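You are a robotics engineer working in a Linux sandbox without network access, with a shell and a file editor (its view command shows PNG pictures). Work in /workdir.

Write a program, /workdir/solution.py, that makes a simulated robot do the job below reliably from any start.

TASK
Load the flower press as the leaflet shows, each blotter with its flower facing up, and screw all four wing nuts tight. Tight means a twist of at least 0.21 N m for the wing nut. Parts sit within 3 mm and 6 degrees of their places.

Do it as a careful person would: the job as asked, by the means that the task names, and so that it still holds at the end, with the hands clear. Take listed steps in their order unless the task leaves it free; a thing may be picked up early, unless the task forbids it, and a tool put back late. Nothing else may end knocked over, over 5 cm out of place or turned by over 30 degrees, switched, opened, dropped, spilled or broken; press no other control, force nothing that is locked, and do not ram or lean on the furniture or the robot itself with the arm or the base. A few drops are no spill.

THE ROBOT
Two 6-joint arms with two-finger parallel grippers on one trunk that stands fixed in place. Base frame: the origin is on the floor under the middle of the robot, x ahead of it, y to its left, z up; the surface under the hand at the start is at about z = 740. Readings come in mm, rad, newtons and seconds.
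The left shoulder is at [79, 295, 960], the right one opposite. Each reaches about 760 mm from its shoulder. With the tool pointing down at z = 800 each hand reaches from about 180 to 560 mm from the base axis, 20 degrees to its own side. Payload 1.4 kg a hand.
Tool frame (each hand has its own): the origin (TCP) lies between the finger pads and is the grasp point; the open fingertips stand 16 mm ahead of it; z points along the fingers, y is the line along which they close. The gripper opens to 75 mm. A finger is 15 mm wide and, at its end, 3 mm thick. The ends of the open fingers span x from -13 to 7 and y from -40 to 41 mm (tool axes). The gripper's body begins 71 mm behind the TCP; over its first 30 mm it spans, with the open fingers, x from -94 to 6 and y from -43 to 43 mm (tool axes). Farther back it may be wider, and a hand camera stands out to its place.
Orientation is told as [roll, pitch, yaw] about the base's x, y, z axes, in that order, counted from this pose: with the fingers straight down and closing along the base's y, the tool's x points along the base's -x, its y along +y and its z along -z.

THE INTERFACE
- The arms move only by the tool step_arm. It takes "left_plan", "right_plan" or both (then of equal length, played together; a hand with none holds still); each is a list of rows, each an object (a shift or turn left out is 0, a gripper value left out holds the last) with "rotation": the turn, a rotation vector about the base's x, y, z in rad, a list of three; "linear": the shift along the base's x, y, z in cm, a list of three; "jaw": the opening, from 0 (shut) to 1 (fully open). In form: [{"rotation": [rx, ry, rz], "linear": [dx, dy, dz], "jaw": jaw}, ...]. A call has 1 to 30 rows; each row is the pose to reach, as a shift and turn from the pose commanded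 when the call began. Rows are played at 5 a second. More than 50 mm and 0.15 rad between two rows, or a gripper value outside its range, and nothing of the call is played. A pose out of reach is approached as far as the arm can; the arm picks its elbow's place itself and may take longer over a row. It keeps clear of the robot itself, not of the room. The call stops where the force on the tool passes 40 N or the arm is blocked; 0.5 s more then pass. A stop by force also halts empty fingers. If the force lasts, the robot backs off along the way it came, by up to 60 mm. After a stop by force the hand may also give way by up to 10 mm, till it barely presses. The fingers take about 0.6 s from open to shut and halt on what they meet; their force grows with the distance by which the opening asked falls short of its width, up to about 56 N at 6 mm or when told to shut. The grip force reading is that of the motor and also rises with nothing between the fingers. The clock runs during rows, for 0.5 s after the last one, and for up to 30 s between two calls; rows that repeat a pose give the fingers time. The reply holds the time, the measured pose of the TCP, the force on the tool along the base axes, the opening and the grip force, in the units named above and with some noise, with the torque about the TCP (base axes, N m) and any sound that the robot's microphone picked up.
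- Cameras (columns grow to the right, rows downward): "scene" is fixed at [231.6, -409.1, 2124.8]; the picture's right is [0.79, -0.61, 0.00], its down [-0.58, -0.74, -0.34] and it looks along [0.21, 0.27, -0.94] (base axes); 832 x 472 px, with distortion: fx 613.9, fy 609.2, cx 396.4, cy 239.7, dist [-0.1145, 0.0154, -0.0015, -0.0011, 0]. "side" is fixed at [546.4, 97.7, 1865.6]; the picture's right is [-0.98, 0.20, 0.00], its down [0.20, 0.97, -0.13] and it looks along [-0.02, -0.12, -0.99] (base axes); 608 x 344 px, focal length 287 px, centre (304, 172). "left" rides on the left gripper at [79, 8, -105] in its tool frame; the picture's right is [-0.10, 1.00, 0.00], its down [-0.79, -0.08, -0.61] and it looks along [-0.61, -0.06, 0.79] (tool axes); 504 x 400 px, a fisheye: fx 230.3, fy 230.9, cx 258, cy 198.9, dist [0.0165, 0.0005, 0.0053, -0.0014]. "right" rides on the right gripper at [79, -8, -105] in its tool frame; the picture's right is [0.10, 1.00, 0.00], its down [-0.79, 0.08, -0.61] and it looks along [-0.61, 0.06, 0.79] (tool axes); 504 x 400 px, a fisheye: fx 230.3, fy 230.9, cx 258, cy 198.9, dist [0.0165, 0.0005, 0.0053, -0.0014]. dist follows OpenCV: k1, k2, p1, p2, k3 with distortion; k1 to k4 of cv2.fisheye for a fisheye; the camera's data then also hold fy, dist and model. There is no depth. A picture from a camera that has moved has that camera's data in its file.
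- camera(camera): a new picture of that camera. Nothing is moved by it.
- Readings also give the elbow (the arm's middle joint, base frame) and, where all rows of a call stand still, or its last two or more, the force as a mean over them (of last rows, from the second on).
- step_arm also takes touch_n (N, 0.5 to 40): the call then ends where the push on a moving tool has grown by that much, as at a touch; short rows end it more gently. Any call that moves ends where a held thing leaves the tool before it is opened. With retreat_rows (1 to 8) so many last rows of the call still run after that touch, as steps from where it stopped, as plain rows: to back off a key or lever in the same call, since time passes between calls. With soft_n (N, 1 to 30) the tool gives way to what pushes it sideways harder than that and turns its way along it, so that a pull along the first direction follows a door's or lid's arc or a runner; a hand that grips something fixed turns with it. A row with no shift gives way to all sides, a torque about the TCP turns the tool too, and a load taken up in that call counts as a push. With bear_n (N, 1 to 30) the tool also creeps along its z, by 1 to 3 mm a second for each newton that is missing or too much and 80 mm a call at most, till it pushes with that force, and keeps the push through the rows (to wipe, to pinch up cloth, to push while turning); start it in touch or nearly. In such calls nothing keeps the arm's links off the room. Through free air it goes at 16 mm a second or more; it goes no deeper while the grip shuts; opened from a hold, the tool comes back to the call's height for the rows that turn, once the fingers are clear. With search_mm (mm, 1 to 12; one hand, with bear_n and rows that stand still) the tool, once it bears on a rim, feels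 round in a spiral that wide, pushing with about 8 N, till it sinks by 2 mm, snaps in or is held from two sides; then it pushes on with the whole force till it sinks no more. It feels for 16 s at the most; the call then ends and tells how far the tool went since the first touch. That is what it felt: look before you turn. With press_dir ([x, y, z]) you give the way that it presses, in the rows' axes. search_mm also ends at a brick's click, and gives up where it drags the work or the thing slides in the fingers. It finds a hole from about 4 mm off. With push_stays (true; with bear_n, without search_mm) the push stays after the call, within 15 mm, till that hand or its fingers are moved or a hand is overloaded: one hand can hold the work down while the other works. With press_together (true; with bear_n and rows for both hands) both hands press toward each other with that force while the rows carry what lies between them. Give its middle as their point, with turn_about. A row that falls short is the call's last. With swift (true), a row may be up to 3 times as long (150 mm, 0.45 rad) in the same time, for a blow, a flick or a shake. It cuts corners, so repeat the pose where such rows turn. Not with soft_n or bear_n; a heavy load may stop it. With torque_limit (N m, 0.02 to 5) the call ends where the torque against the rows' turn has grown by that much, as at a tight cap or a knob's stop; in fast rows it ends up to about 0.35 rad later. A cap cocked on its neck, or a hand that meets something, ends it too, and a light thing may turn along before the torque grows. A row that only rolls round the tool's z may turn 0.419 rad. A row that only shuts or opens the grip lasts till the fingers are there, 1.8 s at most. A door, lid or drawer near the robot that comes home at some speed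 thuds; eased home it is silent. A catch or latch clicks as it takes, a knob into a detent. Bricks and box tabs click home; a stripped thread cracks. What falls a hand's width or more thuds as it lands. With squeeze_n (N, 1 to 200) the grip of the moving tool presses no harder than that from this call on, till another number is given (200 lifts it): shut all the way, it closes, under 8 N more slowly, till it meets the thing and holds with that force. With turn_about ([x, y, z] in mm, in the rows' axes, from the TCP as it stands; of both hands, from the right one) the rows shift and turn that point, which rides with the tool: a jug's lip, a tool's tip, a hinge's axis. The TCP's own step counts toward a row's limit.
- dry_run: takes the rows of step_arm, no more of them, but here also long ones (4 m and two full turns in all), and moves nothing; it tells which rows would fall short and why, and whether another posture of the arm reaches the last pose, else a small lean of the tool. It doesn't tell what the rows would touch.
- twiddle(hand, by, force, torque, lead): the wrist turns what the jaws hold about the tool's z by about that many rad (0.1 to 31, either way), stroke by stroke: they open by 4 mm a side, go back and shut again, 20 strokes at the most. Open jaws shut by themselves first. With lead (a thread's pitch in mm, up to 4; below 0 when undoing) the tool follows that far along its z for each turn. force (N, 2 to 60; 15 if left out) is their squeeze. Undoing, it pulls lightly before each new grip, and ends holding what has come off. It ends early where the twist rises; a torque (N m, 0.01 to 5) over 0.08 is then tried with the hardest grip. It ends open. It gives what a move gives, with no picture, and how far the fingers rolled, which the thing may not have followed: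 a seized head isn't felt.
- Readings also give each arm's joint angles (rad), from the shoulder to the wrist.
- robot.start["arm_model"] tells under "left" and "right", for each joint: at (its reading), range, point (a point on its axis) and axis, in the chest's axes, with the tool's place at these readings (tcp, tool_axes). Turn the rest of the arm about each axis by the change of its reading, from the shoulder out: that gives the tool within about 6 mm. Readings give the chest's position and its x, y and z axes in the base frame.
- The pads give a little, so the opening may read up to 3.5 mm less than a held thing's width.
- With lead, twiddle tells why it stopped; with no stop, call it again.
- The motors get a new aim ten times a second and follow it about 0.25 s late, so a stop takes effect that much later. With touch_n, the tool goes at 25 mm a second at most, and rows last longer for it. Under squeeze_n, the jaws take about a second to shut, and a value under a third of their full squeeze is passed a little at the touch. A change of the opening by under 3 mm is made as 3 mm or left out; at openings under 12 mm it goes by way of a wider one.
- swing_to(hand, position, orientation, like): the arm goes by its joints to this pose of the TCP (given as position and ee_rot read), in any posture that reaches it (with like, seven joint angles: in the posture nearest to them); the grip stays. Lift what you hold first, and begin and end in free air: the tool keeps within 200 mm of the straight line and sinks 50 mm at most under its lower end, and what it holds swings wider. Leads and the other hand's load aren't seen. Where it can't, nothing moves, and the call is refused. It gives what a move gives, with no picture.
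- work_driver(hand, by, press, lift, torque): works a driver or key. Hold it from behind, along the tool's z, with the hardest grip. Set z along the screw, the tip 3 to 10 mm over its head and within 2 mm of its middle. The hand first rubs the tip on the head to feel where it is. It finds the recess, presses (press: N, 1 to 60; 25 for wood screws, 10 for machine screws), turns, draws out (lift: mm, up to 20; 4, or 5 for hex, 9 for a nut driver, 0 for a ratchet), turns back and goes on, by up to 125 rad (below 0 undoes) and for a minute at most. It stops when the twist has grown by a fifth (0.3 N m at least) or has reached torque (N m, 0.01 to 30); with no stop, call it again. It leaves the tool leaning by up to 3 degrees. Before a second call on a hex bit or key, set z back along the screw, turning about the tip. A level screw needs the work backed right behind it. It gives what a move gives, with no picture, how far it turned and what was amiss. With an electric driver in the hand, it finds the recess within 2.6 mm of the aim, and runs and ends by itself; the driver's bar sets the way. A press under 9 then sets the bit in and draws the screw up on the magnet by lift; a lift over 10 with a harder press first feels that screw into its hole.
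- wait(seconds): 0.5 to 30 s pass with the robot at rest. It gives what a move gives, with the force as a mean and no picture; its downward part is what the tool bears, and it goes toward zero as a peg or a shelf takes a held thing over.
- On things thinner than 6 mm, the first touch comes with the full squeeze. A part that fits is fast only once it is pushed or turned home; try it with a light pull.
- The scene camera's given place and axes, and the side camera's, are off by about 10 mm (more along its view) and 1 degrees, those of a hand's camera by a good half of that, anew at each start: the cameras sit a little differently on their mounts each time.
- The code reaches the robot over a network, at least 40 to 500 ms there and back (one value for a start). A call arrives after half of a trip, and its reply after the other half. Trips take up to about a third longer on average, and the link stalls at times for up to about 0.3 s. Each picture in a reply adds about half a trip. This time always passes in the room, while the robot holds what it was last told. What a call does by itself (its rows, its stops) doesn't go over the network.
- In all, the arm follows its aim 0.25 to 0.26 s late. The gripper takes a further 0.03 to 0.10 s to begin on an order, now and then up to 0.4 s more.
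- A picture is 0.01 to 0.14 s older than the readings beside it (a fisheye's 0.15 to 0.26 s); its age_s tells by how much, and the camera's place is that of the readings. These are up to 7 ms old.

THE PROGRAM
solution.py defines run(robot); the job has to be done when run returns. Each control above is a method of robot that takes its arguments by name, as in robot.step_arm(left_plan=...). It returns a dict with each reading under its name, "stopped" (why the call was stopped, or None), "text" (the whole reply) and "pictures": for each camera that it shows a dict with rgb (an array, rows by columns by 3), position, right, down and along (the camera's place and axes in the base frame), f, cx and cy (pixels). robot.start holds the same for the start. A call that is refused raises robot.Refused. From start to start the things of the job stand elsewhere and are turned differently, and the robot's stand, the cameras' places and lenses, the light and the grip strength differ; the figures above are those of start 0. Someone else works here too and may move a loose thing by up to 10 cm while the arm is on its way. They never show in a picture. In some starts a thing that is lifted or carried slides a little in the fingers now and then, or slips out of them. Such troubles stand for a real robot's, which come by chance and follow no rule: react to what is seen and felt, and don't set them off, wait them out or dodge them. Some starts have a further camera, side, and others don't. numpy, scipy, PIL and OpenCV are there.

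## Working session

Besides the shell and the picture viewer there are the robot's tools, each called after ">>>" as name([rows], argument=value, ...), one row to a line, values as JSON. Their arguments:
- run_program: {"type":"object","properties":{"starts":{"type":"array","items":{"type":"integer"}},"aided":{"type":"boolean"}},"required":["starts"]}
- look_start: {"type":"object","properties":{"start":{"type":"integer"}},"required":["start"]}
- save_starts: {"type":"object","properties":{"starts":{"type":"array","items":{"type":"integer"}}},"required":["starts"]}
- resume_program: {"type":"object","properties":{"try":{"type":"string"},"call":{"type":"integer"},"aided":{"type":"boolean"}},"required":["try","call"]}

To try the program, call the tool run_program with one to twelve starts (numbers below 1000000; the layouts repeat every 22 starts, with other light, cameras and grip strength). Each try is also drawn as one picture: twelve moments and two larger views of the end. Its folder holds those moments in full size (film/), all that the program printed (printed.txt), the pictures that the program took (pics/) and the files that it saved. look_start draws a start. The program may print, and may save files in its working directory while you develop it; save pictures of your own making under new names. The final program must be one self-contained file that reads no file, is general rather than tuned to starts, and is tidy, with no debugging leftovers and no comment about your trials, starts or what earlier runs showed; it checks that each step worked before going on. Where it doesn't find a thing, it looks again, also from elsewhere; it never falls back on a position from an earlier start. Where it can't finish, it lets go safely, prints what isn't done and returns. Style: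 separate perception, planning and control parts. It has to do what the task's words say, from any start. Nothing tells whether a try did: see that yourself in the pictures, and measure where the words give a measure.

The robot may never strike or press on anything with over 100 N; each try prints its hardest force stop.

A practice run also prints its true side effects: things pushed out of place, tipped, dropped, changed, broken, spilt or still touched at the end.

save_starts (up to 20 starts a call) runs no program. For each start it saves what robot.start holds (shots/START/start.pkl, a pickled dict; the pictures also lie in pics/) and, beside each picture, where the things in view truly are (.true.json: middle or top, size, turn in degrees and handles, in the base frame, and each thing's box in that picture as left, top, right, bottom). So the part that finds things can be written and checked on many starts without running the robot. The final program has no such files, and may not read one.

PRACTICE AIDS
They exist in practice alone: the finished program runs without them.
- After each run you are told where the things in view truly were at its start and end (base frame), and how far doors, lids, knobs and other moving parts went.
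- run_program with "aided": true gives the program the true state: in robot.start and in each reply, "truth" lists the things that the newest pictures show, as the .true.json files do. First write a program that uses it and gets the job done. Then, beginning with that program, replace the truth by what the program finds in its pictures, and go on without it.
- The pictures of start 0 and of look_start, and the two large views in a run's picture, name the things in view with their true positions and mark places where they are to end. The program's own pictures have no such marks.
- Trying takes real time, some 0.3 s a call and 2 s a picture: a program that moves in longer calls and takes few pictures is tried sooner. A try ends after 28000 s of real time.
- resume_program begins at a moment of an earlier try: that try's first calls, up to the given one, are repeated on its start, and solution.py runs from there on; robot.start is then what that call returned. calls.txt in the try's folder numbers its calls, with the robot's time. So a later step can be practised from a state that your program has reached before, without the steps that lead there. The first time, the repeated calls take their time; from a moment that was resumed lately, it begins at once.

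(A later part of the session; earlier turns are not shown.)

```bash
        """Brings the better hand round the nut, closing at this angle to its wings; the hand and its range of yaws."""
        arm, (low, high) = turning_arm(self.scene, np.sign(nut.local[1::-1, 3]))
        if high - low < 2.0:
            raise Setback("no hand can turn the nut where the base stands")
        hand = self.crew.call(arm)

        def goal(height):
            return raised(self._grip_pose(nut, self._first_yaw(nut, offset, high)), height)

        hand.travel(goal(40), opening=opening)
        self._see(hand, nut)
        hand.travel(goal(30))
        hand.descend(goal(18), 6.0)
        self._see(hand, nut)
        hand.settle(self._grip_pose(nut, heading_of(hand.pose) + wrap(heading_of(goal(0)) - heading_of(hand.pose), np.pi)), 1.2)
        return hand, low, high

    @staticmethod
    def _first_yaw(nut, offset, high):
        """The highest yaw in range at which the pads close at this angle to the wings."""
        return high - (high - yaw_of(nut.pose) - offset) % np.pi

    def _sweep(self, hand, nut, angle, sink=0.0, **options):
        """Turns the hand about the stud, aiming off in height as on a descent."""
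        start = heading_of(hand.pose)
        yaws = start + angle * np.linspace(0, 1, int(abs(angle) / 0.33) + 2)[1:]
        commands = [raised(hand.reading_for(self._grip_pose(nut, yaw)), hand.lag[2] - sink) for yaw in yaws]
        return hand.play(commands + commands[-1:], swift=True, **options)

    def run_down(self, nut, seat):
        """Turns the nut by half turns until it bears on its washer."""
        hand, low, high = self._approach(nut, 0.0, 46.0)
        for stroke in range(26):
            hand.set_opening(0, SQUEEZE["nut"])
            start, gripped = heading_of(hand.pose), hand.arm.opening > 24
            angle = -min(np.pi, start - low) if gripped else 0.0
            free = self._sweep(hand, nut, angle, 4.0 if stroke < 3 else 0.0, torque_limit=self.SEATING_TORQUE)
            turned = heading_of(hand.pose) - start
            hand.set_opening(46.0)
            nut.restore(nut.local, np.r_[UP * turned / (2 * np.pi), np.zeros(3)])
            self._see(hand, nut, turned)
            if not free and nut.local[2, 3] < seat[2, 3] + 2.0:
                return hand.shift(30)
            self._sweep(hand, nut, self._first_yaw(nut, 0.0, high) - heading_of(hand.pose))
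            hand.lag[2] += np.clip(0.7 * (self._grip_pose(nut, 0)[2, 3] - hand.pose[2, 3]), -2, 2)
        raise Setback("the nut doesn't come down on its washer")

    def _turn_in_place(self, hand, nut, angle):
        """Swings the command slowly about the stud, whatever it presses with."""
        pivot = hand.commanded[:3, 3] + self._axis(nut) - hand.pose[:3, 3]
        axis = hand.reading[:3, :3] @ hand.pose[:3, :3].T @ UP
        hand.glide([swung(hand.commanded, pivot, axis * angle)], 5.0, self.STEP / 2, hold=2)

    def tighten(self, nut):
        """Turns the nut until it resists with the tight torque. Pressing on it keeps the base from turning along."""
        for _ in range(8):
            hand, low, _ = self._approach(nut, np.pi / 2 + 2 * self.STEP, 34.0)
            self._turn_in_place(hand, nut, -2 * self.STEP)
            friction, base_yaw = hand.twist_torque, yaw_of(self.scene.base.pose)
            hand.set_opening(0)
            if not 8 < hand.arm.opening < 16:
                raise Setback("the pads don't lie on the nut's hub")
            hand.shift(-self.PRESS, 8.0)
            start, torque, slipped = heading_of(hand.pose), 0.0, False
            while torque < self.TIGHT_TORQUE and not slipped and heading_of(hand.pose) > low + self.STEP:
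                self._turn_in_place(hand, nut, -self.STEP)
                torque = hand.twist_torque - friction
                if torque > 0.22:
                    self.scene.loosen(self.scene.base, spread(1.5, 0, 0, 0.03))
                    self.scene.loosen(nut, spread(0, 0.1, 0, 0.07))
                    hand.look()
                    slipped = abs(wrap(yaw_of(self.scene.base.pose) - base_yaw)) > 0.08
            self._turn_in_place(hand, nut, self.STEP)
            hand.shift(self.PRESS, 8.0)
            hand.set_opening(34.0)
            hand.shift(30)
            self._see(hand, nut)
            if torque >= (self.LEAST_TORQUE if slipped else self.TIGHT_TORQUE):
                return
        raise Setback("the nut doesn't come tight")


E
cat > src/p7_job.py <<'E'
# ======================================================================================
# The job
# ======================================================================================

class Job:
    """Goes through the leaflet's steps, and after a setback makes the hands free and tries the step again."""

    TRIES = 8

    def __init__(self, robot):
        self.scene = Scene(robot.start)
        self.finder = Finder(self.scene)
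        self.crew = Crew(robot, self.finder)
        self.scout, self.handler, self.screwer = (skill(self.finder, self.crew) for skill in (Scout, Handler, Screwer))
        self.troubles = (Setback, robot.Refused)
        self.base_way, self.placed = [], {}
        steps = leaflet_steps()
        nuts = [index for index, (kind, _) in enumerate(steps) if kind == "nut"]
        self.steps = steps
        self.to_do = [("find the kit", self.scout.survey)]
        for index, (kind, seat) in enumerate(steps):
            self.to_do.append((f"put the {self._name(index)} on", functools.partial(self._load, index)))
            if kind == "nut":
                self.to_do.append((f"run the {self._name(index)} down", functools.partial(self._run_down, index)))
        for verb, index in itertools.product(("tighten", "retighten"), nuts):
            self.to_do.append((f"{verb} the {self._name(index)}", functools.partial(self._tighten, index)))
        self.to_do.append(("slide the press back", self._return_base))

    def _name(self, index):
        kind, seat = self.steps[index]
        end = "" if kind in PLATES else "far " if seat[0, 3] > 0 else "near "
        return f"{end}{'left' if seat[1, 3] > 0 else 'right'} {kind}"

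    def carry_out(self):
        while self.to_do:
            title, action = self.to_do[0]
            for _ in range(self.TRIES):
                try:
                    action()
                    break
                except self.troubles as trouble:
                    print(f"While trying to {title}: {trouble}.")
                    self.free_hands()
            else:
                return
            self.to_do.pop(0)

    def free_hands(self):
        """Sets down what a hand still holds, and lifts both clear with open fingers."""
        for hand in self.crew.hands:
            for remedy in (self._set_down, self._withdraw):
                try:
                    remedy(hand)
                except self.troubles as trouble:
                    print(f"While freeing the {hand.name} hand: {trouble}.")

    def _set_down(self, hand):
        if hand.held and hand.arm.opening > 3:
            hand.shift(max(TRAVEL_Z - hand.pose[2, 3], 0))
            self.handler.put_down(hand, hand.pose[:2, 3], self.base_way)

    def _withdraw(self, hand):
        if hand.held:
            self.scene.lose(hand.held)
        if hand.pose[2, 3] < TRAVEL_Z - 15:
            hand.glide([hand.reading], 10.0)
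            hand.set_opening(min(hand.arm.opening + 10, FULL_OPENING))
            hand.shift(TRAVEL_Z - hand.pose[2, 3])

    def _bring_base(self):
        """Makes sure that the base is known and stands where the hands can work on it."""
        scene = self.scene
        self.scout.find("tray", 2)
        self.scout.find("base")
        for _ in range(8):
            poses = base_route(scene)
            if abs(scene.base.position[0] - WORK_X) < 20 and abs(yaw_of(scene.base.pose)) < 0.3 and abs(poses[-1][1, 3] - poses[0][1, 3]) < 45:
                return
            self.base_way = self.base_way or poses
            obstacles = in_the_way(scene, poses)
            if obstacles:
                self._set_aside(obstacles[0], poses)
            else:
                self.handler.slide_base(poses)
        raise Setback("the base doesn't come within reach")

    def _set_aside(self, body, reserved=()):
        """Moves the body to bare table in front, as upright as can be; first its neighbour, if that hems it in."""
        scene = self.scene
        if body.kind in BRASS and not self.finder.is_settled(body):
            self.scout.inspect(body)
        grasps = [] if lying_on(scene, body) else grasps_of(scene, body)
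        if not grasps:
            others = lying_on(scene, body) or [other for other in scene.loose(*PLATES, *BRASS) if other is not body]
            gaps = [Relief([other]).gap(apply(body.pose, body.points)).min() for other in others]
            grasps = grasps_of(scene, others[int(np.argmin(gaps))]) if others and min(gaps) < 25 else []
        if not grasps:
            scene.lose(body)
            raise Setback(f"there is no way to take the {body.kind}")
        self.handler.pick(grasps[0])
        hand, body = self.crew.call(grasps[0].arm), grasps[0].body
        near = (300.0, 0.0) if body.kind in PLATES else (350.0, 0.5 * (body.position[1] + scene.base.position[1]))
        self.handler.put_down(hand, np.array(near), [*self.base_way, *reserved])
        if body.kind in BRASS:
            self.scout.inspect(body)
        else:
            hand.look(INVENTORY)

    def _load(self, index):
        scene, (kind, seat) = self.scene, self.steps[index]
        for _ in range(8):
            self._bring_base()
            self.scout.find(kind)
            place = (scene.base.pose @ seat)[:3, 3]
            bodies = sorted(scene.loose(kind), key=lambda body: np.linalg.norm(body.position - place) + 150 * lies_over(body))
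            if np.linalg.norm((bodies[0].position - place) * [1, 1, 0.4]) < 4 and lean_of(bodies[0].pose) < 0.1:
                scene.reset(bodies[0], make_pose(place, bodies[0].pose[:3, :3]), spread(0.5, 2, 0.005, 0.01), scene.base)
                self.placed[index] = bodies[0]
                return
            if kind in BRASS and not self.finder.is_settled(bodies[0]):
                self.scout.inspect(bodies[0])
                continue
            plan = next(filter(None, (plan_loading(scene, body, seat) for body in bodies[:4 if kind in PLATES else 1])), None)
            if plan is None:
                self._set_aside(bodies[0])
                continue
            grasp, turned_seat = plan
            self.handler.pick(grasp)
            self.handler.thread(self.crew.call(grasp.arm), turned_seat)
            self.placed[index] = grasp.body
            return
        raise Setback(f"the {kind} doesn't come to lie so that it can be put on")

    def _run_down(self, index):
        self._bring_base()
        self.screwer.run_down(self.placed[index], self.steps[index][1])

    def _tighten(self, index):
        self._bring_base()
        self.screwer.tighten(self.placed[index])

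    def _return_base(self):
        """Slides the press back the way it came, as far as that is free, and stops short of the leaflet."""
        self.scout.find("base")
        others = self.scene.relief(*self.scene.riding_on(self.scene.base))
        poses = list(itertools.takewhile(lambda pose: others.gap(base_outline(pose)).min() > 2, self.base_way[:1:-1]))
        if poses:
            nearest = int(np.argmin([np.linalg.norm(pose[:3, 3] - self.scene.base.position) for pose in poses]))
            self.handler.slide_base([self.scene.base.pose] + poses[nearest:])

    def finish(self):
        self.free_hands()
        for hand in self.crew.hands:
            try:
                self.crew.park(hand)
            except self.troubles as trouble:
                print(f"While parking the {hand.name} hand: {trouble}.")
        if self.to_do:
            print("Not done: " + "; ".join(title for title, _ in self.to_do) + ".")
        else:
            print("The press is loaded and all four wing nuts are tight.")


def run(robot):
    job = Job(robot)
    try:
        job.carry_out()
    finally:
        job.finish()
E
python - <<'E'
p='/workdir/src/p0_geometry.py'; s=open(p).read()
s=s.replace('import itertools\n','import functools\nimport itertools\n')
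open(p,'w').write(s)
p='/workdir/src/p1_model.py'; s=open(p).read()
a=s.index('    def __init__(self, bodies):'); b=s.index('            fill_outline(self.heights')
s=s[:a]+'''    def __init__(self, bodies, elsewhere=()):
        """Elsewhere are further things, each as a pose and a body that is thought to stand there."""
        self.heights = np.full(self.SIZE, TABLE_Z, np.float32)
        parts = [apply(pose, part) for pose, body in [*((body.pose, body) for body in bodies), *elsewhere] for part in body.parts]
        for part in sorted(parts, key=lambda part: part[:, 2].max()):
'''+s[b:]
open(p,'w').write(s)
p='/workdir/src/p3b_finder.py'; s=open(p).read()
s=s.replace('''    def _brass_rests(''','''    def adopt(self, sightings, arm, spot, body):
        """Enters the missing body as what these views, the last of them the arm's present one, show at the spot."""
        share, kind, pose, deviations = self.identify(sightings, spot)
        if share < 0.25 or kind != body.kind:
            return False
        self.scene.sight(body, arm, pose, deviations * 0.6)
        self.scene.absorb(sightings[-1][0], arm, [body], self.LEAST_SUPPORT)
        self.inspected[body] = body.position
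        return True

    def is_settled(self, body):
        """Whether a loose brass thing sits on a peg, or has been inspected where it lies."""
        pegs = [apply(tray.pose, [x, SMALL_PARTS_Y, TRAY_REST]) for tray in self.scene.known("tray") for x in PEGS_X[body.kind]]
        places = (pegs if lean_of(body.pose) < 0.05 else []) + [self.inspected.get(body, np.zeros(3))]
        return np.linalg.norm(places - body.position, axis=1).min() < 4

    def find_wings(self, view, arm, nut):
        """Finds anew how a nut on its stud is turned; False if it isn't to be seen there."""
        scene, pose, fits = self.scene, nut.pose, []
        for yaw in np.arange(8) * np.pi / 8:
            memento = scene.memento()
            scene.reset(nut, pose @ level_pose(0, 0, 0, yaw), spread(0.15, 1.5, 0.003, 0.15), scene.base)
            scene.absorb(view, arm, [nut], 0.0)
            fits.append((nut.support, nut.seen, scene.memento()))
            scene.go_back(memento)
        nut.support, nut.seen, best = max(fits, key=lambda fit: fit[0])
        if self.borne_out(nut):
            scene.go_back(best)
        view.pose = arm.pose @ arm.mount
        return self.borne_out(nut)

    def _brass_rests(''')
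s=s.replace("self.linked, self.found_by = False, {}","self.linked, self.found_by, self.inspected = False, {}, {}")
open(p,'w').write(s)
E
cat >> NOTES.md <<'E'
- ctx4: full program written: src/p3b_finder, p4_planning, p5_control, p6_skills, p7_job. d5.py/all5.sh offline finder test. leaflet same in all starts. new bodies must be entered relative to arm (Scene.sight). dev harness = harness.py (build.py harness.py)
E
```

```text
(no output)
```

```bash
cd /workdir && ls && wc -l src/*.py && cat build.py && python build.py && python -c "import lib"
```

```text
X0.pkl
__pycache__
a1.py
a10.py
a2.py
a3.py
a4.py
a5.py
a6.py
a7.py
a8.py
a9.py
all5.sh
b1.py
b2.py
b3.py
b4.py
b5.py
b6.py
b7.py
build.py
c1.py
c2.py
c3.py
c4.py
c5.py
c6.py
c7.py
common.py
d1.py
d2.py
d3.py
d4.py
d5.py
d6.py
d7.py
d8.py
dev.py
devtruth.py
e1.py
fitted.pkl
fpts.pkl
holes0.pkl
holes6.pkl
holes8.pkl
kin.py
lib.py
mounts.pkl
o1.txt
o2.txt
old
pics
poses.pkl
rig.py
runs
sh.py
shots
solution.py
src
start0
sv.py
v
   131 src/p0_geometry.py
   215 src/p1_model.py
   269 src/p2_vision.py
   303 src/p3_scene.py
   285 src/p3b_finder.py
   272 src/p4_planning.py
   144 src/p5_control.py
   370 src/p6_skills.py
   169 src/p7_job.py
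  2158 total
import glob,sys
def source(pattern='p*'): return ''.join(open(f).read() for f in sorted(glob.glob(f'/workdir/src/{pattern}.py')))
if __name__=='__main__':
    s=source()
    open('/workdir/lib.py','w').write(s)
    if len(sys.argv)>1:
        extra=''.join('\n\n'+open(f).read() for f in sys.argv[1:] if f!='final')
        open('/workdir/solution.py','w').write(s.rstrip()+'\n'+extra)
```

```bash
cd /workdir && cat src/p0_geometry.py src/p1_model.py
```

```text
"""Load the flower press as its leaflet shows and screw the four wing nuts tight.

Lengths are in mm and angles in rad, in the robot's base frame unless said otherwise.
A pose is a 4 x 4 matrix; a twist is a shift followed by a rotation vector.
"""
import functools
import itertools

import cv2
import numpy as np
from scipy import ndimage
from scipy.spatial.transform import Rotation

# ======================================================================================
# Geometry
# ======================================================================================

UP = np.array([0.0, 0.0, 1.0])
TOOL_DOWN = np.diag([-1.0, 1.0, -1.0])
PLANAR = [0, 1, 5]


def unit(vectors):
    vectors = np.asarray(vectors, float)
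    return vectors / np.maximum(np.linalg.norm(vectors, axis=-1, keepdims=True), 1e-12)


def turn(rotation_vector):
    return cv2.Rodrigues(np.asarray(rotation_vector, float))[0]


def turn_between(first, second):
    """Rotation vector, in the outer axes, that takes the first matrix to the second."""
    return Rotation.from_matrix(second[:3, :3] @ first[:3, :3].T).as_rotvec()


def make_pose(position, rotation=np.eye(3)):
    pose = np.eye(4)
    pose[:3, :3], pose[:3, 3] = rotation, position
    return pose


def level_pose(x, y, z, yaw):
    return make_pose([x, y, z], turn(UP * yaw))


def inverse(pose):
    return make_pose(-pose[:3, :3].T @ pose[:3, 3], pose[:3, :3].T)


def squared_up(pose):
    """The pose with rounding errors taken out of its rotation."""
    left, _, right = np.linalg.svd(pose[:3, :3])
    return make_pose(pose[:3, 3], left @ right)


def apply(pose, points):
    return np.asarray(points, float) @ pose[:3, :3].T + pose[:3, 3]


def shifted(pose, shift):
    return make_pose(pose[:3, 3] + shift, pose[:3, :3])


def raised(pose, height):
    return shifted(pose, UP * height)


def nudged(pose, twist):
    """The pose shifted, and turned about its own origin."""
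    return make_pose(pose[:3, 3] + twist[:3], turn(twist[3:]) @ pose[:3, :3])


def swung(pose, pivot, rotation_vector):
    rotation = turn(rotation_vector)
    return make_pose(pivot + rotation @ (pose[:3, 3] - pivot), rotation @ pose[:3, :3])


def twist_between(first, second):
    return np.r_[second[:3, 3] - first[:3, 3], turn_between(first, second)]


def yaw_of(pose):
    return np.arctan2(pose[1, 0], pose[0, 0])


def lean_of(pose):
    """Angle between the pose's z axis and the upward direction."""
    return np.arccos(np.clip(pose[2, 2], -1, 1))


def wrap(angle, period=2 * np.pi):
    return (angle + period / 2) % period - period / 2


def spread(across, height, lean, yaw):
    """Standard deviations of a twist."""
    return np.array([across, across, height, lean, lean, yaw])


def tool_pose(position, yaw=0.0, pitch=0.0):
    """A tool that closes along a level line, its fingers pointing down and by the pitch forward."""
    return make_pose(position, turn(UP * yaw) @ turn([0, -pitch, 0]) @ TOOL_DOWN)


def grid(xs, ys, z):
    return np.stack(np.meshgrid(xs, ys, [z], indexing="ij"), -1)[:, :, 0]


def box(x, y, z):
    """A box, as its low and its high corner, from its three ranges."""
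    return np.sort(np.array([x, y, z], float), axis=1).T


def first_hits(origin, directions, boxes):
    """Distance along each ray to the nearest of the boxes (inf where it meets none)."""
    slowness = 1 / np.where(np.abs(directions) < 1e-9, 1e-9, directions)[:, None]
    low, high = (boxes[:, 0] - origin) * slowness, (boxes[:, 1] - origin) * slowness
    enter, leave = np.minimum(low, high).max(2), np.maximum(low, high).min(2)
    return np.where((enter < leave) & (enter > 0), enter, np.inf).min(1)


def corners(one_box):
    return np.array(list(itertools.product(*one_box.T)))


def fill_outline(image, points, value):
    """Paints the convex outline of points, given as columns and rows, into the image."""
    cv2.fillConvexPoly(image, cv2.convexHull(np.round(np.clip(points, -4000, 4000) * 16).astype(np.int32)), value, shift=4)


# ======================================================================================
# The kit and the hand: shapes, colours and the leaflet's recipe
# ======================================================================================

# The layers from the bottom up, for the left and for the right stack.
LAYERS = (("felt", "felt"), ("pink", "blue"), ("felt", "felt"), ("yellow", "purple"), ("board", "board"))
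PLATES = ("felt", "board", "yellow", "pink", "purple", "blue")
BRASS = ("washer", "nut")
INVENTORY = ("tray", "tray", "base") + sum(LAYERS, ()) + BRASS * 4

TABLE_Z = 740.0
PLATE_LENGTH, PLATE_WIDTH, HOLE_X, HOLE_RADIUS = 140.0, 46.0, 58.0, 3.6
THICKNESS = {"felt": 6.0, "board": 12.0, "yellow": 4.0, "pink": 4.0, "purple": 4.0, "blue": 4.0, "washer": 2.0}
BASE_LENGTH, BASE_WIDTH, BASE_HEIGHT = 160.0, 150.0, 22.0
STUD_Y, STUD_RADIUS, STUD_TOP = 44.0, 2.9, 68.0
WASHER_RADIUS, WASHER_BORE = 9.0, 3.5
HUB_RADIUS, HUB_HEIGHT, NUT_BORE, WING_THICKNESS, WING_TIP_Z = 6.4, 8.0, 3.0, 2.8, 4.0
WING_OUTLINE = np.array([(5.5, -5.5), (10.5, -3.5), (14.3, 0.0), (15.5, 4.0), (14.7, 8.0), (9.2, 8.0), (5.5, 1.5)])
NUT_REST_LEANS = (0.0, 1.57, 2.13)
TRAY_X, TRAY_Y, TRAY_RIM, TRAY_FLOOR, TRAY_HEIGHT, TRAY_REST = 80.0, 187.5, 5.0, 5.0, 9.0, 13.0
SMALL_PARTS_Y, PLATE_SEATS_Y, RISER_X = -162.5, -107.5 + 66.0 * np.arange(5), 35.0
PEGS_X = {"washer": (-20.0, 20.0), "nut": (-60.0, 60.0)}

# Colours as multiples of the table's, which cancels the light and the camera's cast.
COLOURS = {"felt": (0.70, 0.80, 1.02), "board": (0.67, 0.54, 0.51), "yellow": (1.10, 1.17, 0.99),
           "pink": (1.05, 0.96, 1.33), "purple": (0.86, 0.86, 1.47), "blue": (0.78, 1.04, 1.57),
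           "wood": (1.05, 1.01, 0.99), "lining": (0.27, 0.38, 0.42), "steel": (0.66, 0.72, 0.89),
           "brass": (0.72, 0.56, 0.30), "finger": (0.22, 0.24, 0.27)}

# A finger at levels along the tool's z: x of its back, and its thickness. Its front is flat.
FINGER_Z = np.array([16.0, 13.0, 8.0, 0.0, -10.0, -20.0, -30.0, -40.0, -50.0, -60.0, -70.0])
FINGER_BACK = np.array([-5.8, -8.3, -13.1, -19.2, -25.4, -31.9, -38.2, -45.9, -52.0, -58.0, -64.0])
FINGER_THICKNESS = np.array([2.6, 3.3, 4.1, 5.5, 7.2, 11.1, 15.3, 19.5, 23.5, 25.4, 26.0])
FINGER_FRONT, FINGER_TIP, FULL_OPENING = 6.8, 16.0, 75.0


def finger_at(levels):
    """The x of a finger's back, and its thickness, at these levels."""
    return tuple(np.interp(-levels, -FINGER_Z, values) for values in (FINGER_BACK, FINGER_THICKNESS))


def hand_boxes(opening):
    """Boxes, in the tool frame, that enclose the fingers and the gripper's body."""
    boxes = [box((-94, 7), (-52, 52), (-160, -68))]
    for side, level in itertools.product((-1, 1), range(len(FINGER_Z) - 1)):
        inner = side * opening / 2
        boxes.append(box((FINGER_BACK[level + 1], FINGER_FRONT), (inner, inner + side * FINGER_THICKNESS[level + 1]),
                         FINGER_Z[level:level + 2]))
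    return np.array(boxes)


class Edges:
    """Points on the borders of level faces, each with the way out of its face."""

    def __init__(self, points, outward, colour, needs_wall=False):
        self.points, self.outward = np.asarray(points, float), np.asarray(outward, float)
        self.colour, self.needs_wall = colour, needs_wall

    @classmethod
    def rectangle(cls, half_x, half_y, z, colour, sense=1, step=4.0, **options):
        points, outward = [], []
        for axis, (reach, span) in enumerate([(half_x, half_y), (half_y, half_x)]):
            for side, along in itertools.product((-1, 1), np.linspace(2.5 - span, span - 2.5, int(2 * span / step))):
                points.append([side * reach, along, z] if axis == 0 else [along, side * reach, z])
                outward.append(np.eye(3)[axis] * side * sense)
        return cls(points, outward, colour, **options)

    @classmethod
    def circle(cls, x, z, radius, colour, sense=1, count=12):
        angles = np.arange(count) * 2 * np.pi / count
        ring = np.stack([np.cos(angles), np.sin(angles), 0 * angles], 1)
        return cls(ring * radius + [x, 0, z], ring * sense, colour)


def stud_tip(stack, end):
    """Tip of a stud in the base's frame; stack is +1 for the left one, end +1 for the far one."""
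    return np.array([end * HOLE_X, stack * STUD_Y, STUD_TOP])


STUDS = ((1, 1), (1, -1), (-1, 1), (-1, -1))


def cylinder(radius, low, high):
    return np.vstack([Edges.circle(0, z, radius, "brass", count=24).points for z in (low, high)])


# The corners of the brass things' convex parts. A nut's origin is the top of its hub; its wings lie along y.
BRASS_PARTS = {"washer": [cylinder(WASHER_RADIUS, -THICKNESS["washer"] / 2, THICKNESS["washer"] / 2)],
               "nut": [cylinder(HUB_RADIUS, -HUB_HEIGHT, 0.0)]
               + [np.array([[face * WING_THICKNESS / 2, side * y, z] for face in (-1, 1) for y, z in WING_OUTLINE])
                  for side in (-1, 1)]}


def underside(kind):
    """How far a part reaches below its origin."""
    return HUB_HEIGHT if kind == "nut" else THICKNESS[kind] / 2


def holes_of(kind):
    """Where the studs enter a part, in its own frame."""
    return np.array([[x, 0, -underside(kind)] for x in ((-HOLE_X, HOLE_X) if kind in PLATES else (0,))])


def shape_of(kind):
    """Boxes and edges of a thing. Trays and the base have their origin on the table, plates in the middle."""
    if kind == "tray":
        x, y, z = TRAY_X + TRAY_RIM, TRAY_Y + TRAY_RIM, (0, TRAY_HEIGHT)
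        boxes = [box((-x, x), (-y, y), (0, TRAY_FLOOR))]
        boxes += [box((s * TRAY_X, s * x), (-y, y), z) for s in (-1, 1)]
        boxes += [box((-x, x), (s * TRAY_Y, s * y), z) for s in (-1, 1)]
        posts = [(peg, SMALL_PARTS_Y, 1.5, 1.5, TRAY_REST + 2) for peg in PEGS_X["washer"]]
        posts += [(peg, SMALL_PARTS_Y, 1.5, 1.5, TRAY_REST - 2) for peg in PEGS_X["nut"]]
        posts += [(peg, SMALL_PARTS_Y, 12, 3, TRAY_REST) for peg in PEGS_X["washer"]]
        posts += [(s * RISER_X, seat, 4, 13, TRAY_REST) for s in (-1, 1) for seat in PLATE_SEATS_Y]
        boxes += [box((a - da, a + da), (b - db, b + db), (0, top)) for a, b, da, db, top in posts]
        edges = [Edges.rectangle(TRAY_X, TRAY_Y, TRAY_HEIGHT, "wood", -1, 7.0),
                 Edges.rectangle(x, y, TRAY_HEIGHT, "wood", 1, 7.0, needs_wall=True)]
    elif kind == "base":
        x, y = BASE_LENGTH / 2, BASE_WIDTH / 2
        boxes = [box((-x, x), (-y, y), (0, BASE_HEIGHT))]
        boxes += [box(tip[0] + np.array([-2, 2]), tip[1] + np.array([-2, 2]), (BASE_HEIGHT, STUD_TOP))
                  for tip in itertools.starmap(stud_tip, STUDS)]
        edges = [Edges.rectangle(x, y, BASE_HEIGHT, "wood")]
    elif kind == "washer":
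        z = underside(kind)
        boxes = [box((-7.5, 7.5), (-4.5, 4.5), (-z, z)), box((-4.5, 4.5), (-7.5, 7.5), (-z, z))]
        edges = [Edges.circle(0, z, WASHER_RADIUS, "brass", count=32), Edges.circle(0, z, WASHER_BORE, "brass", -1)]
    elif kind == "nut":
        boxes = [box((-5, 5), (-4, 4), (-HUB_HEIGHT, 0)), box((-4, 4), (-5, 5), (-HUB_HEIGHT, 0))]
        boxes += [box((-1.2, 1.2), (side * 8, side * 14.5), (-2, 7.5)) for side in (-1, 1)]
        edges = [Edges.circle(0, 0, HUB_RADIUS, "brass", count=20), Edges.circle(0, 0, NUT_BORE, "brass", -1)]
    else:
        x, y, z = PLATE_LENGTH / 2, PLATE_WIDTH / 2, underside(kind)
        boxes = [box((-x, x), (-y, y), (-z, z))]
        edges = [Edges.rectangle(x, y, z, kind)]
        edges += [Edges.circle(end * HOLE_X, z, HOLE_RADIUS, kind, -1) for end in (-1, 1)]
        if kind == "board":
            edges.append(Edges.rectangle(x, y, -z, kind, needs_wall=True))
    return np.array(boxes), edges


class Body:
    """A rigid thing. Its pose is kept relative to its carrier: the table (None), the base or an arm."""

    def __init__(self, kind, block):
        self.kind, self.block = kind, block
        self.boxes, self.edges = shape_of(kind)
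        self.parts = BRASS_PARTS.get(kind) or [corners(one_box) for one_box in self.boxes]
        self.points = np.vstack(self.parts)
        self.found, self.misses, self.freedom = False, 0, np.zeros(6)
        self.seen, self.support, self.squash = 0.0, 0.0, 1.0
        self.put(np.eye(4), None)

    def put(self, pose, carrier):
        self.carrier = carrier
        self.local = squared_up(inverse(carrier.pose) @ pose if carrier else pose)

    @property
    def pose(self):
        return self.carrier.pose @ self.local if self.carrier else self.local

    @property
    def position(self):
        return self.pose[:3, 3]

    def chain(self):
        """The body and all that carries it."""
        link = self
        while link:
            yield link
            link = link.carrier

    def state(self):
        return self.local

    def restore(self, state, change):
        self.local = nudged(state, change)

    def twist_per_change(self):
        """How the body's twist in the base frame follows from a change of its state."""
        return np.kron(np.eye(2), self.carrier.pose[:3, :3] if self.carrier else np.eye(3))


class Relief:
    """A map of how high the given things stand over the table."""

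    ORIGIN, SIZE = np.array([100.0, -750.0]), (700, 1500)

    def __init__(self, bodies, elsewhere=()):
        """Elsewhere are further things, each as a pose and a body that is thought to stand there."""
        self.heights = np.full(self.SIZE, TABLE_Z, np.float32)
        parts = [apply(pose, part) for pose, body in [*((body.pose, body) for body in bodies), *elsewhere] for part in body.parts]
        for part in sorted(parts, key=lambda part: part[:, 2].max()):
            fill_outline(self.heights, (part[:, :2] - self.ORIGIN)[:, ::-1], float(part[:, 2].max()))
        self._widened = {0: self.heights}
        self._gaps = None

    def _at(self, image, points):
        cells = np.clip(np.round(points[..., :2] - self.ORIGIN).astype(int), 0, np.array(self.SIZE) - 1)
        return image[cells[..., 0], cells[..., 1]]

    def height(self, points, within=0):
        """The highest top within so many whole mm of each point."""
        if within not in self._widened:
            self._widened[within] = cv2.dilate(self.heights, cv2.getStructuringElement(cv2.MORPH_ELLIPSE, (2 * within + 1,) * 2))
        return self._at(self._widened[within], points)

    def gap(self, points):
        """Distance from each point to the nearest thing, below 0 inside one."""
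        if self._gaps is None:
            bare = (self.heights < TABLE_Z + 1).astype(np.uint8)
            self._gaps = cv2.distanceTransform(bare, cv2.DIST_L2, 5) - cv2.distanceTransform(1 - bare, cv2.DIST_L2, 5)
        return self._at(self._gaps, points)
```

```bash
cd /workdir && cat src/p2_vision.py
```

```text
# ======================================================================================
# Perception: pictures, and fitting the shapes to the edges in them
# ======================================================================================

class View:
    """A hand camera's fisheye picture together with the pose it was taken from."""

    def __init__(self, picture, pose, table_colour=None):
        self.rgb = picture["rgb"].astype(np.float32)
        self.focal = np.array([picture["f"], picture["fy"]])
        self.centre = np.array([picture["cx"], picture["cy"]])
        self.distortion = np.r_[np.asarray(picture["dist"])[3::-1], 1.0]
        self.size = np.array(self.rgb.shape[1::-1])
        self.pose = pose
        width, height = self.size
        upper_middle = self.rgb[:height // 4, width // 4:-width // 4]
        self.table_colour = np.median(upper_middle, axis=(0, 1)) if table_colour is None else table_colour
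        self.blockers = []
        self._classes = self._past_hand = None

    @property
    def eye(self):
        return self.pose[:3, 3]

    def project(self, points):
        local = (points - self.eye) @ self.pose[:3, :3]
        radius = np.maximum(np.hypot(local[..., 0], local[..., 1]), 1e-9)
        angle = np.arctan2(radius, local[..., 2])
        bent = np.where(angle < 1.5, angle * np.polyval(self.distortion, angle ** 2), 10.0)
        return self.centre + self.focal * local[..., :2] * (bent / radius)[..., None]

    def rays(self, pixels):
        flat = (pixels - self.centre) / self.focal
        bent = np.maximum(np.linalg.norm(flat, axis=-1), 1e-9)
        angle = bent
        for _ in range(6):
            angle = bent / np.polyval(self.distortion, angle ** 2)
        local = np.concatenate([flat * (np.sin(angle) / bent)[..., None], np.cos(angle)[..., None]], -1)
        return local @ self.pose[:3, :3].T

    def sensitivity(self, points):
        """Pixels that each point moves per mm along each axis (points by 2 by 3)."""
        return (self.project(points[:, None] + 0.01 * np.eye(3)) - self.project(points)[:, None]).swapaxes(1, 2) / 0.01

    def on_level(self, points, z):
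        """Where the lines of sight through the points meet the level z."""
        return self.eye + (points - self.eye) * ((z - self.eye[2]) / (points[..., 2:] - self.eye[2]))

    def shows(self, pixels, margin=4):
        within = ((pixels > margin) & (pixels < self.size - 1 - margin)).all(-1)
        return within & (np.linalg.norm((pixels - self.centre) / self.focal, axis=-1) < 1.09)

    def sample(self, pixels, image=None):
        """The image's values at a two-dimensional array of pixel places."""
        places = pixels.astype(np.float32)
        return cv2.remap(self.rgb if image is None else image, places[..., 0], places[..., 1], cv2.INTER_CUBIC,
                         borderMode=cv2.BORDER_REPLICATE)

    def likeness(self, colours, name, tolerance=1.0):
        """How well colours match a named one, from 0 to 1; brightness may differ more than hue.

        A nut's faces range from bright to nearly black, so only their lack of blue tells them.
        """
        if name == "nut":
            red, green, blue = np.moveaxis(np.log(np.maximum(colours, 0) + 8) - np.log(self.table_colour + 8), -1, 0)
            return np.clip((green - blue - 0.17) / 0.2, 0, 1) * np.clip((0.5 - np.abs(red - green - 0.15)) / 0.15, 0, 1)
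        gap = np.log(np.maximum(colours, 0) + 12) - np.log(self.table_colour * COLOURS[name] + 12)
        brightness = gap.mean(-1)
        hue = np.linalg.norm(gap - brightness[..., None], axis=-1)
        return np.exp(-0.5 * ((hue / (0.11 * tolerance)) ** 2 + (brightness / (0.4 * tolerance)) ** 2))

    def mask_of(self, name):
        """Where the named colour fits the picture better than those of the other large faces."""
        names = PLATES + ("wood", "lining")
        if self._classes is None:
            likeness = np.array([self.likeness(self.rgb, other, 1.2) for other in names])
            self._classes = np.where(likeness.max(0) > 0.15, likeness.argmax(0), -1)
        return self._classes == names.index(name)

    def past_hand(self, arm):
        """An image that is 1 where the picture shows the room and 0 where it shows the arm's own hand."""
        if self._past_hand is None:
            pixels = grid(np.arange(2.0, self.size[1], 4), np.arange(2.0, self.size[0], 4), 0)[..., 1::-1]
            directions = self.rays(pixels).reshape(-1, 3) @ arm.pose[:3, :3]
            free = np.isinf(first_hits(arm.mount[:3, 3], directions, hand_boxes(arm.opening))).reshape(pixels.shape[:2])
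            self._past_hand = np.kron(free & self.shows(pixels), np.ones((4, 4), np.float32))
        return self._past_hand

    def unhidden(self, points):
        """Which points the camera sees past the blockers, each of which is a pose and boxes."""
        reach = np.linalg.norm(points - self.eye, axis=1)
        directions = (points - self.eye) / reach[:, None]
        free = np.ones(len(points), bool)
        for pose, boxes in self.blockers:
            origin, local = apply(inverse(pose), self.eye), directions @ pose[:3, :3]
            hull = np.array([[boxes[:, 0].min(0), boxes[:, 1].max(0)]])
            near = free & (np.all((origin > hull[0, 0]) & (origin < hull[0, 1])) | (first_hits(origin, local, hull) < reach))
            free[near] = first_hits(origin, local[near], boxes) > reach[near] - 0.6
        return free


class Probes:
    """Places where the model expects an edge in a picture, and the edges found near each of them."""

    CANDIDATES = 4

    def __init__(self, view, points, outward, tangent, colours, owners):
        self.view, self.points, self.colours, self.owners = view, points, colours, owners
        self.pixels = view.project(points)
        sensitivity = view.sensitivity(points)
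        along = np.einsum("nij,nj->ni", sensitivity, tangent)
        self.along = unit(along)
        across = self.along[:, ::-1] * [1, -1]
        self.across = across * np.sign(np.einsum("ni,nij,nj->n", across, sensitivity, outward))[:, None]
        self.gain = np.einsum("ni,nij->nj", self.across, sensitivity)
        self.weight = np.clip(np.linalg.norm(along, axis=1), 0.2, 1.0)
        self.offsets = self.quality = None

    def motion(self, pivot):
        """Pixels that each edge moves outward per unit of a twist about the pivot."""
        return np.hstack([self.gain, np.cross(self.points - pivot, self.gain)])

    def search(self, reach):
        """Finds the best steps from each face's own colour to another within so many pixels."""
        steps = np.arange(-reach - 2.5, reach + 2.51, 0.5)
        line = self.pixels[:, None] + self.across[:, None] * steps[:, None]
        profile = np.mean([self.view.sample(line + self.along[:, None] * side) for side in (-1.0, 0.0, 1.0)], 0)
        slope = np.linalg.norm(profile[:, 6:-4] - profile[:, 4:-6], axis=2)
        inside, outside = (profile[:, :-10] + profile[:, 2:-8]) / 2, (profile[:, 8:-2] + profile[:, 10:]) / 2
        contrast = np.linalg.norm(inside - outside, axis=2) / (np.linalg.norm(inside + outside, axis=2) / 2 + 60)
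        quality = np.zeros_like(slope)
        for name in set(self.colours):
            rows = self.colours == name
            tolerance = 1.7 if name in ("steel", "brass", "finger") else 1.0
            within, beyond = (self.view.likeness(side[rows], name, tolerance) for side in (inside, outside))
            quality[rows] = np.sqrt(within) * np.clip(0.6 + 2 * (within - beyond), 0.05, 1)
        quality *= np.clip((contrast - 0.03) / 0.15, 0, 1)
        before, after = np.roll(slope, 1, 1), np.roll(slope, -1, 1)
        quality *= (slope > before) & (slope >= after) & (slope > 0.4 * ndimage.maximum_filter1d(slope, 9, axis=1))
        quality[:, [0, -1]] = 0
        places = steps[5:-5] + 0.25 * (before - after) / np.minimum(before + after - 2 * slope, -1e-6)
        best = np.argsort(-quality, axis=1)[:, :self.CANDIDATES]
        self.quality = np.take_along_axis(quality, best, 1)
        self.offsets = np.where(self.quality > 0, np.take_along_axis(places, best, 1), 0)
        return self

    def match(self, predicted, scale):
        """For predicted offsets: the offset of the best edge near each, and how much it counts."""
        weights = self.quality / (1 + ((self.offsets - predicted[..., None]) / scale) ** 2) ** 2
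        return self.offsets[np.arange(len(self.offsets)), weights.argmax(-1)], weights.max(-1) * self.weight

    def best_guess(self, motion, starts=128):
        """The change that lays most edges on found ones, tried from many starting guesses.

        The motion is in pixels per standard deviation of independent unknowns, and so is the result.
        """
        directions = np.linalg.eigh(motion.T @ motion)[1][:, -10:]
        motion = motion @ directions
        guesses = 1.2 * np.random.default_rng(0).standard_normal((starts, motion.shape[1]))
        guesses[0] = 0
        for scale in (8, 6, 4, 3, 2, 1.5, 1.2, 1):
            targets, weights = self.match(guesses @ motion.T, scale)
            weighted = (weights / scale ** 2)[:, None] * motion.T
            guesses = np.linalg.solve(weighted @ motion + np.eye(motion.shape[1]), weighted @ targets[..., None])[..., 0]
        scores = self.match(guesses @ motion.T, 1.5)[1].sum(1) - 0.5 * (guesses ** 2).sum(1)
        return directions @ guesses[scores.argmax()]


def nut_outline(view, pose):
    """Points, outward ways and tangents along a wing nut's silhouette."""
    parts = [apply(pose, part) for part in BRASS_PARTS["nut"]]
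    pixels = [view.project(part).astype(np.float32) for part in parts]
    hulls = [cv2.convexHull(flat, returnPoints=False)[:, 0] for flat in pixels]
    for part, hull in zip(parts, hulls):
        corners = part[np.r_[hull, hull[0]]]
        lengths = np.r_[0, np.cumsum(np.linalg.norm(np.diff(corners, axis=0), axis=1))]
        places = np.arange(0.8, lengths[-1], 1.6)
        sides = np.searchsorted(lengths, places) - 1
        tangent = unit(corners[sides + 1] - corners[sides])
        points = corners[sides] + tangent * (places - lengths[sides])[:, None]
        outward = unit(np.cross(tangent, view.eye - points))
        outward *= np.sign(((points - part.mean(0)) * outward).sum(1))[:, None]
        keep = np.array([all(cv2.pointPolygonTest(flat[ring], pixel, False) < 0 for flat, ring in zip(pixels, hulls))
                         for pixel in view.project(points + outward).tolist()], bool)
        yield points[keep], outward[keep], tangent[keep]


def expected_edges(view, body):
    """Points, outward ways, tangents and colour of the body's edges that face the camera."""
    rotation = body.pose[:3, :3]
    for edges in body.edges:
        points = apply(body.pose, edges.points * [1, body.squash, 1])
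        outward, normal = edges.outward @ rotation.T, rotation[:, 2]
        toward = unit(view.eye - points)
        keep = toward @ normal > 0.25
        if edges.needs_wall:
            keep &= (toward * outward).sum(1) > 0.3
        yield points[keep], outward[keep], np.cross(normal, outward[keep]), edges.colour
    if body.kind == "nut":
        for outline in nut_outline(view, body.pose):
            yield *outline, "nut"
    if body.kind == "base":
        axis = rotation[:, 2]
        for stud, side in itertools.product(STUDS, (-1, 1)):
            line = apply(body.pose, stud_tip(*stud)) - np.arange(2.5, STUD_TOP - BASE_HEIGHT - 2, 3.0)[:, None] * axis
            sideways = np.cross(axis, unit(view.eye - line))
            keep = np.linalg.norm(sideways, axis=1) > 0.2
            outward = side * unit(sideways[keep])
            yield line[keep] + STUD_RADIUS * outward, outward, np.tile(axis, (len(outward), 1)), "steel"


def lay_probes(view, bodies, farthest=430.0):
    """Probes on all the visible edges of the bodies; None if there are hardly any."""
    parts = [(points, outward, tangent, np.full(len(points), colour, object), np.full(len(points), index))
             for index, body in enumerate(bodies) for points, outward, tangent, colour in expected_edges(view, body)]
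    if not parts:
        return None
    columns = [np.concatenate(column) for column in zip(*parts)]
    keep = view.shows(view.project(columns[0])) & (np.linalg.norm(columns[0] - view.eye, axis=1) < farthest)
    points, outward = columns[0][keep], columns[1][keep]
    lifted = points + unit(view.eye - points) * np.where(columns[3][keep] == "steel", 6.0, 0.0)[:, None]
    keep[keep] = view.unhidden(lifted - 1.2 * outward) & view.unhidden(lifted + 1.2 * outward)
    return Probes(view, *(column[keep] for column in columns)) if keep.sum() >= 8 else None


def finger_probes(view, opening):
    """Probes on the fingers' outlines, for a view whose pose is given in the tool frame."""
    levels = np.arange(15.0, -42.0, -1.5)
    back, thickness = finger_at(levels)
    points, outward, tangent = [], [], []
    for side in (-1, 1):
        inner = side * opening / 2
        for x, y, sense in ((back, inner + 0 * levels, -side), (FINGER_FRONT + 0 * levels, inner + side * thickness, side)):
            curve = np.stack([x, y, levels], 1)
            points.append(curve)
            tangent.append(unit(np.gradient(curve, axis=0)))
            outward.append(np.tile([0.0, sense, 0.0], (len(curve), 1)))
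        points.append(np.tile([FINGER_FRONT, inner + side * FINGER_THICKNESS[0] / 2, FINGER_TIP], (6, 1)))
        tangent.append(np.tile([0.0, 1.0, 0.0], (6, 1)))
        outward.append(np.tile(UP, (6, 1)))
    points = np.concatenate(points)
    return Probes(view, points, np.concatenate(outward), np.concatenate(tangent),
                  np.full(len(points), "finger", object), np.zeros(len(points), int))


def fit_mount(shots, nominal):
    """The camera's true pose in the tool frame, from (picture, opening) shots of the empty fingers."""
    deviations = np.repeat([7.0, 0.008], 3)
    stiffness = np.diag(deviations ** -2)
    views = [View(picture, nominal) for picture, _ in shots]
    probes = finger_probes(views[0], shots[0][1]).search(30)
    mount, swelling = nudged(nominal, deviations * probes.best_guess(-probes.motion(views[0].eye) * deviations)), 0.0
    for scale in (4.0, 3.0, 2.0, 1.0, 0.7, 0.7):
        information, pull, support = np.zeros((7, 7)), np.zeros(7), []
        information[:6, :6], pull[:6] = stiffness, stiffness @ twist_between(mount, nominal)
        information[6, 6] = 4.0
        for view, (_, opening) in zip(views, shots):
            view.pose = mount
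            probes = finger_probes(view, opening).search(8)
            motion = np.c_[-probes.motion(view.eye), np.ones(len(probes.points))]
            targets, weights = probes.match(np.full(len(motion), swelling), scale)
            information += motion.T * weights @ motion
            pull += motion.T @ (weights * targets)
            support.append(weights.mean())
        step = np.linalg.solve(information, pull)
        mount, swelling = nudged(mount, step[:6]), step[6]
    return mount, np.mean(support)
```

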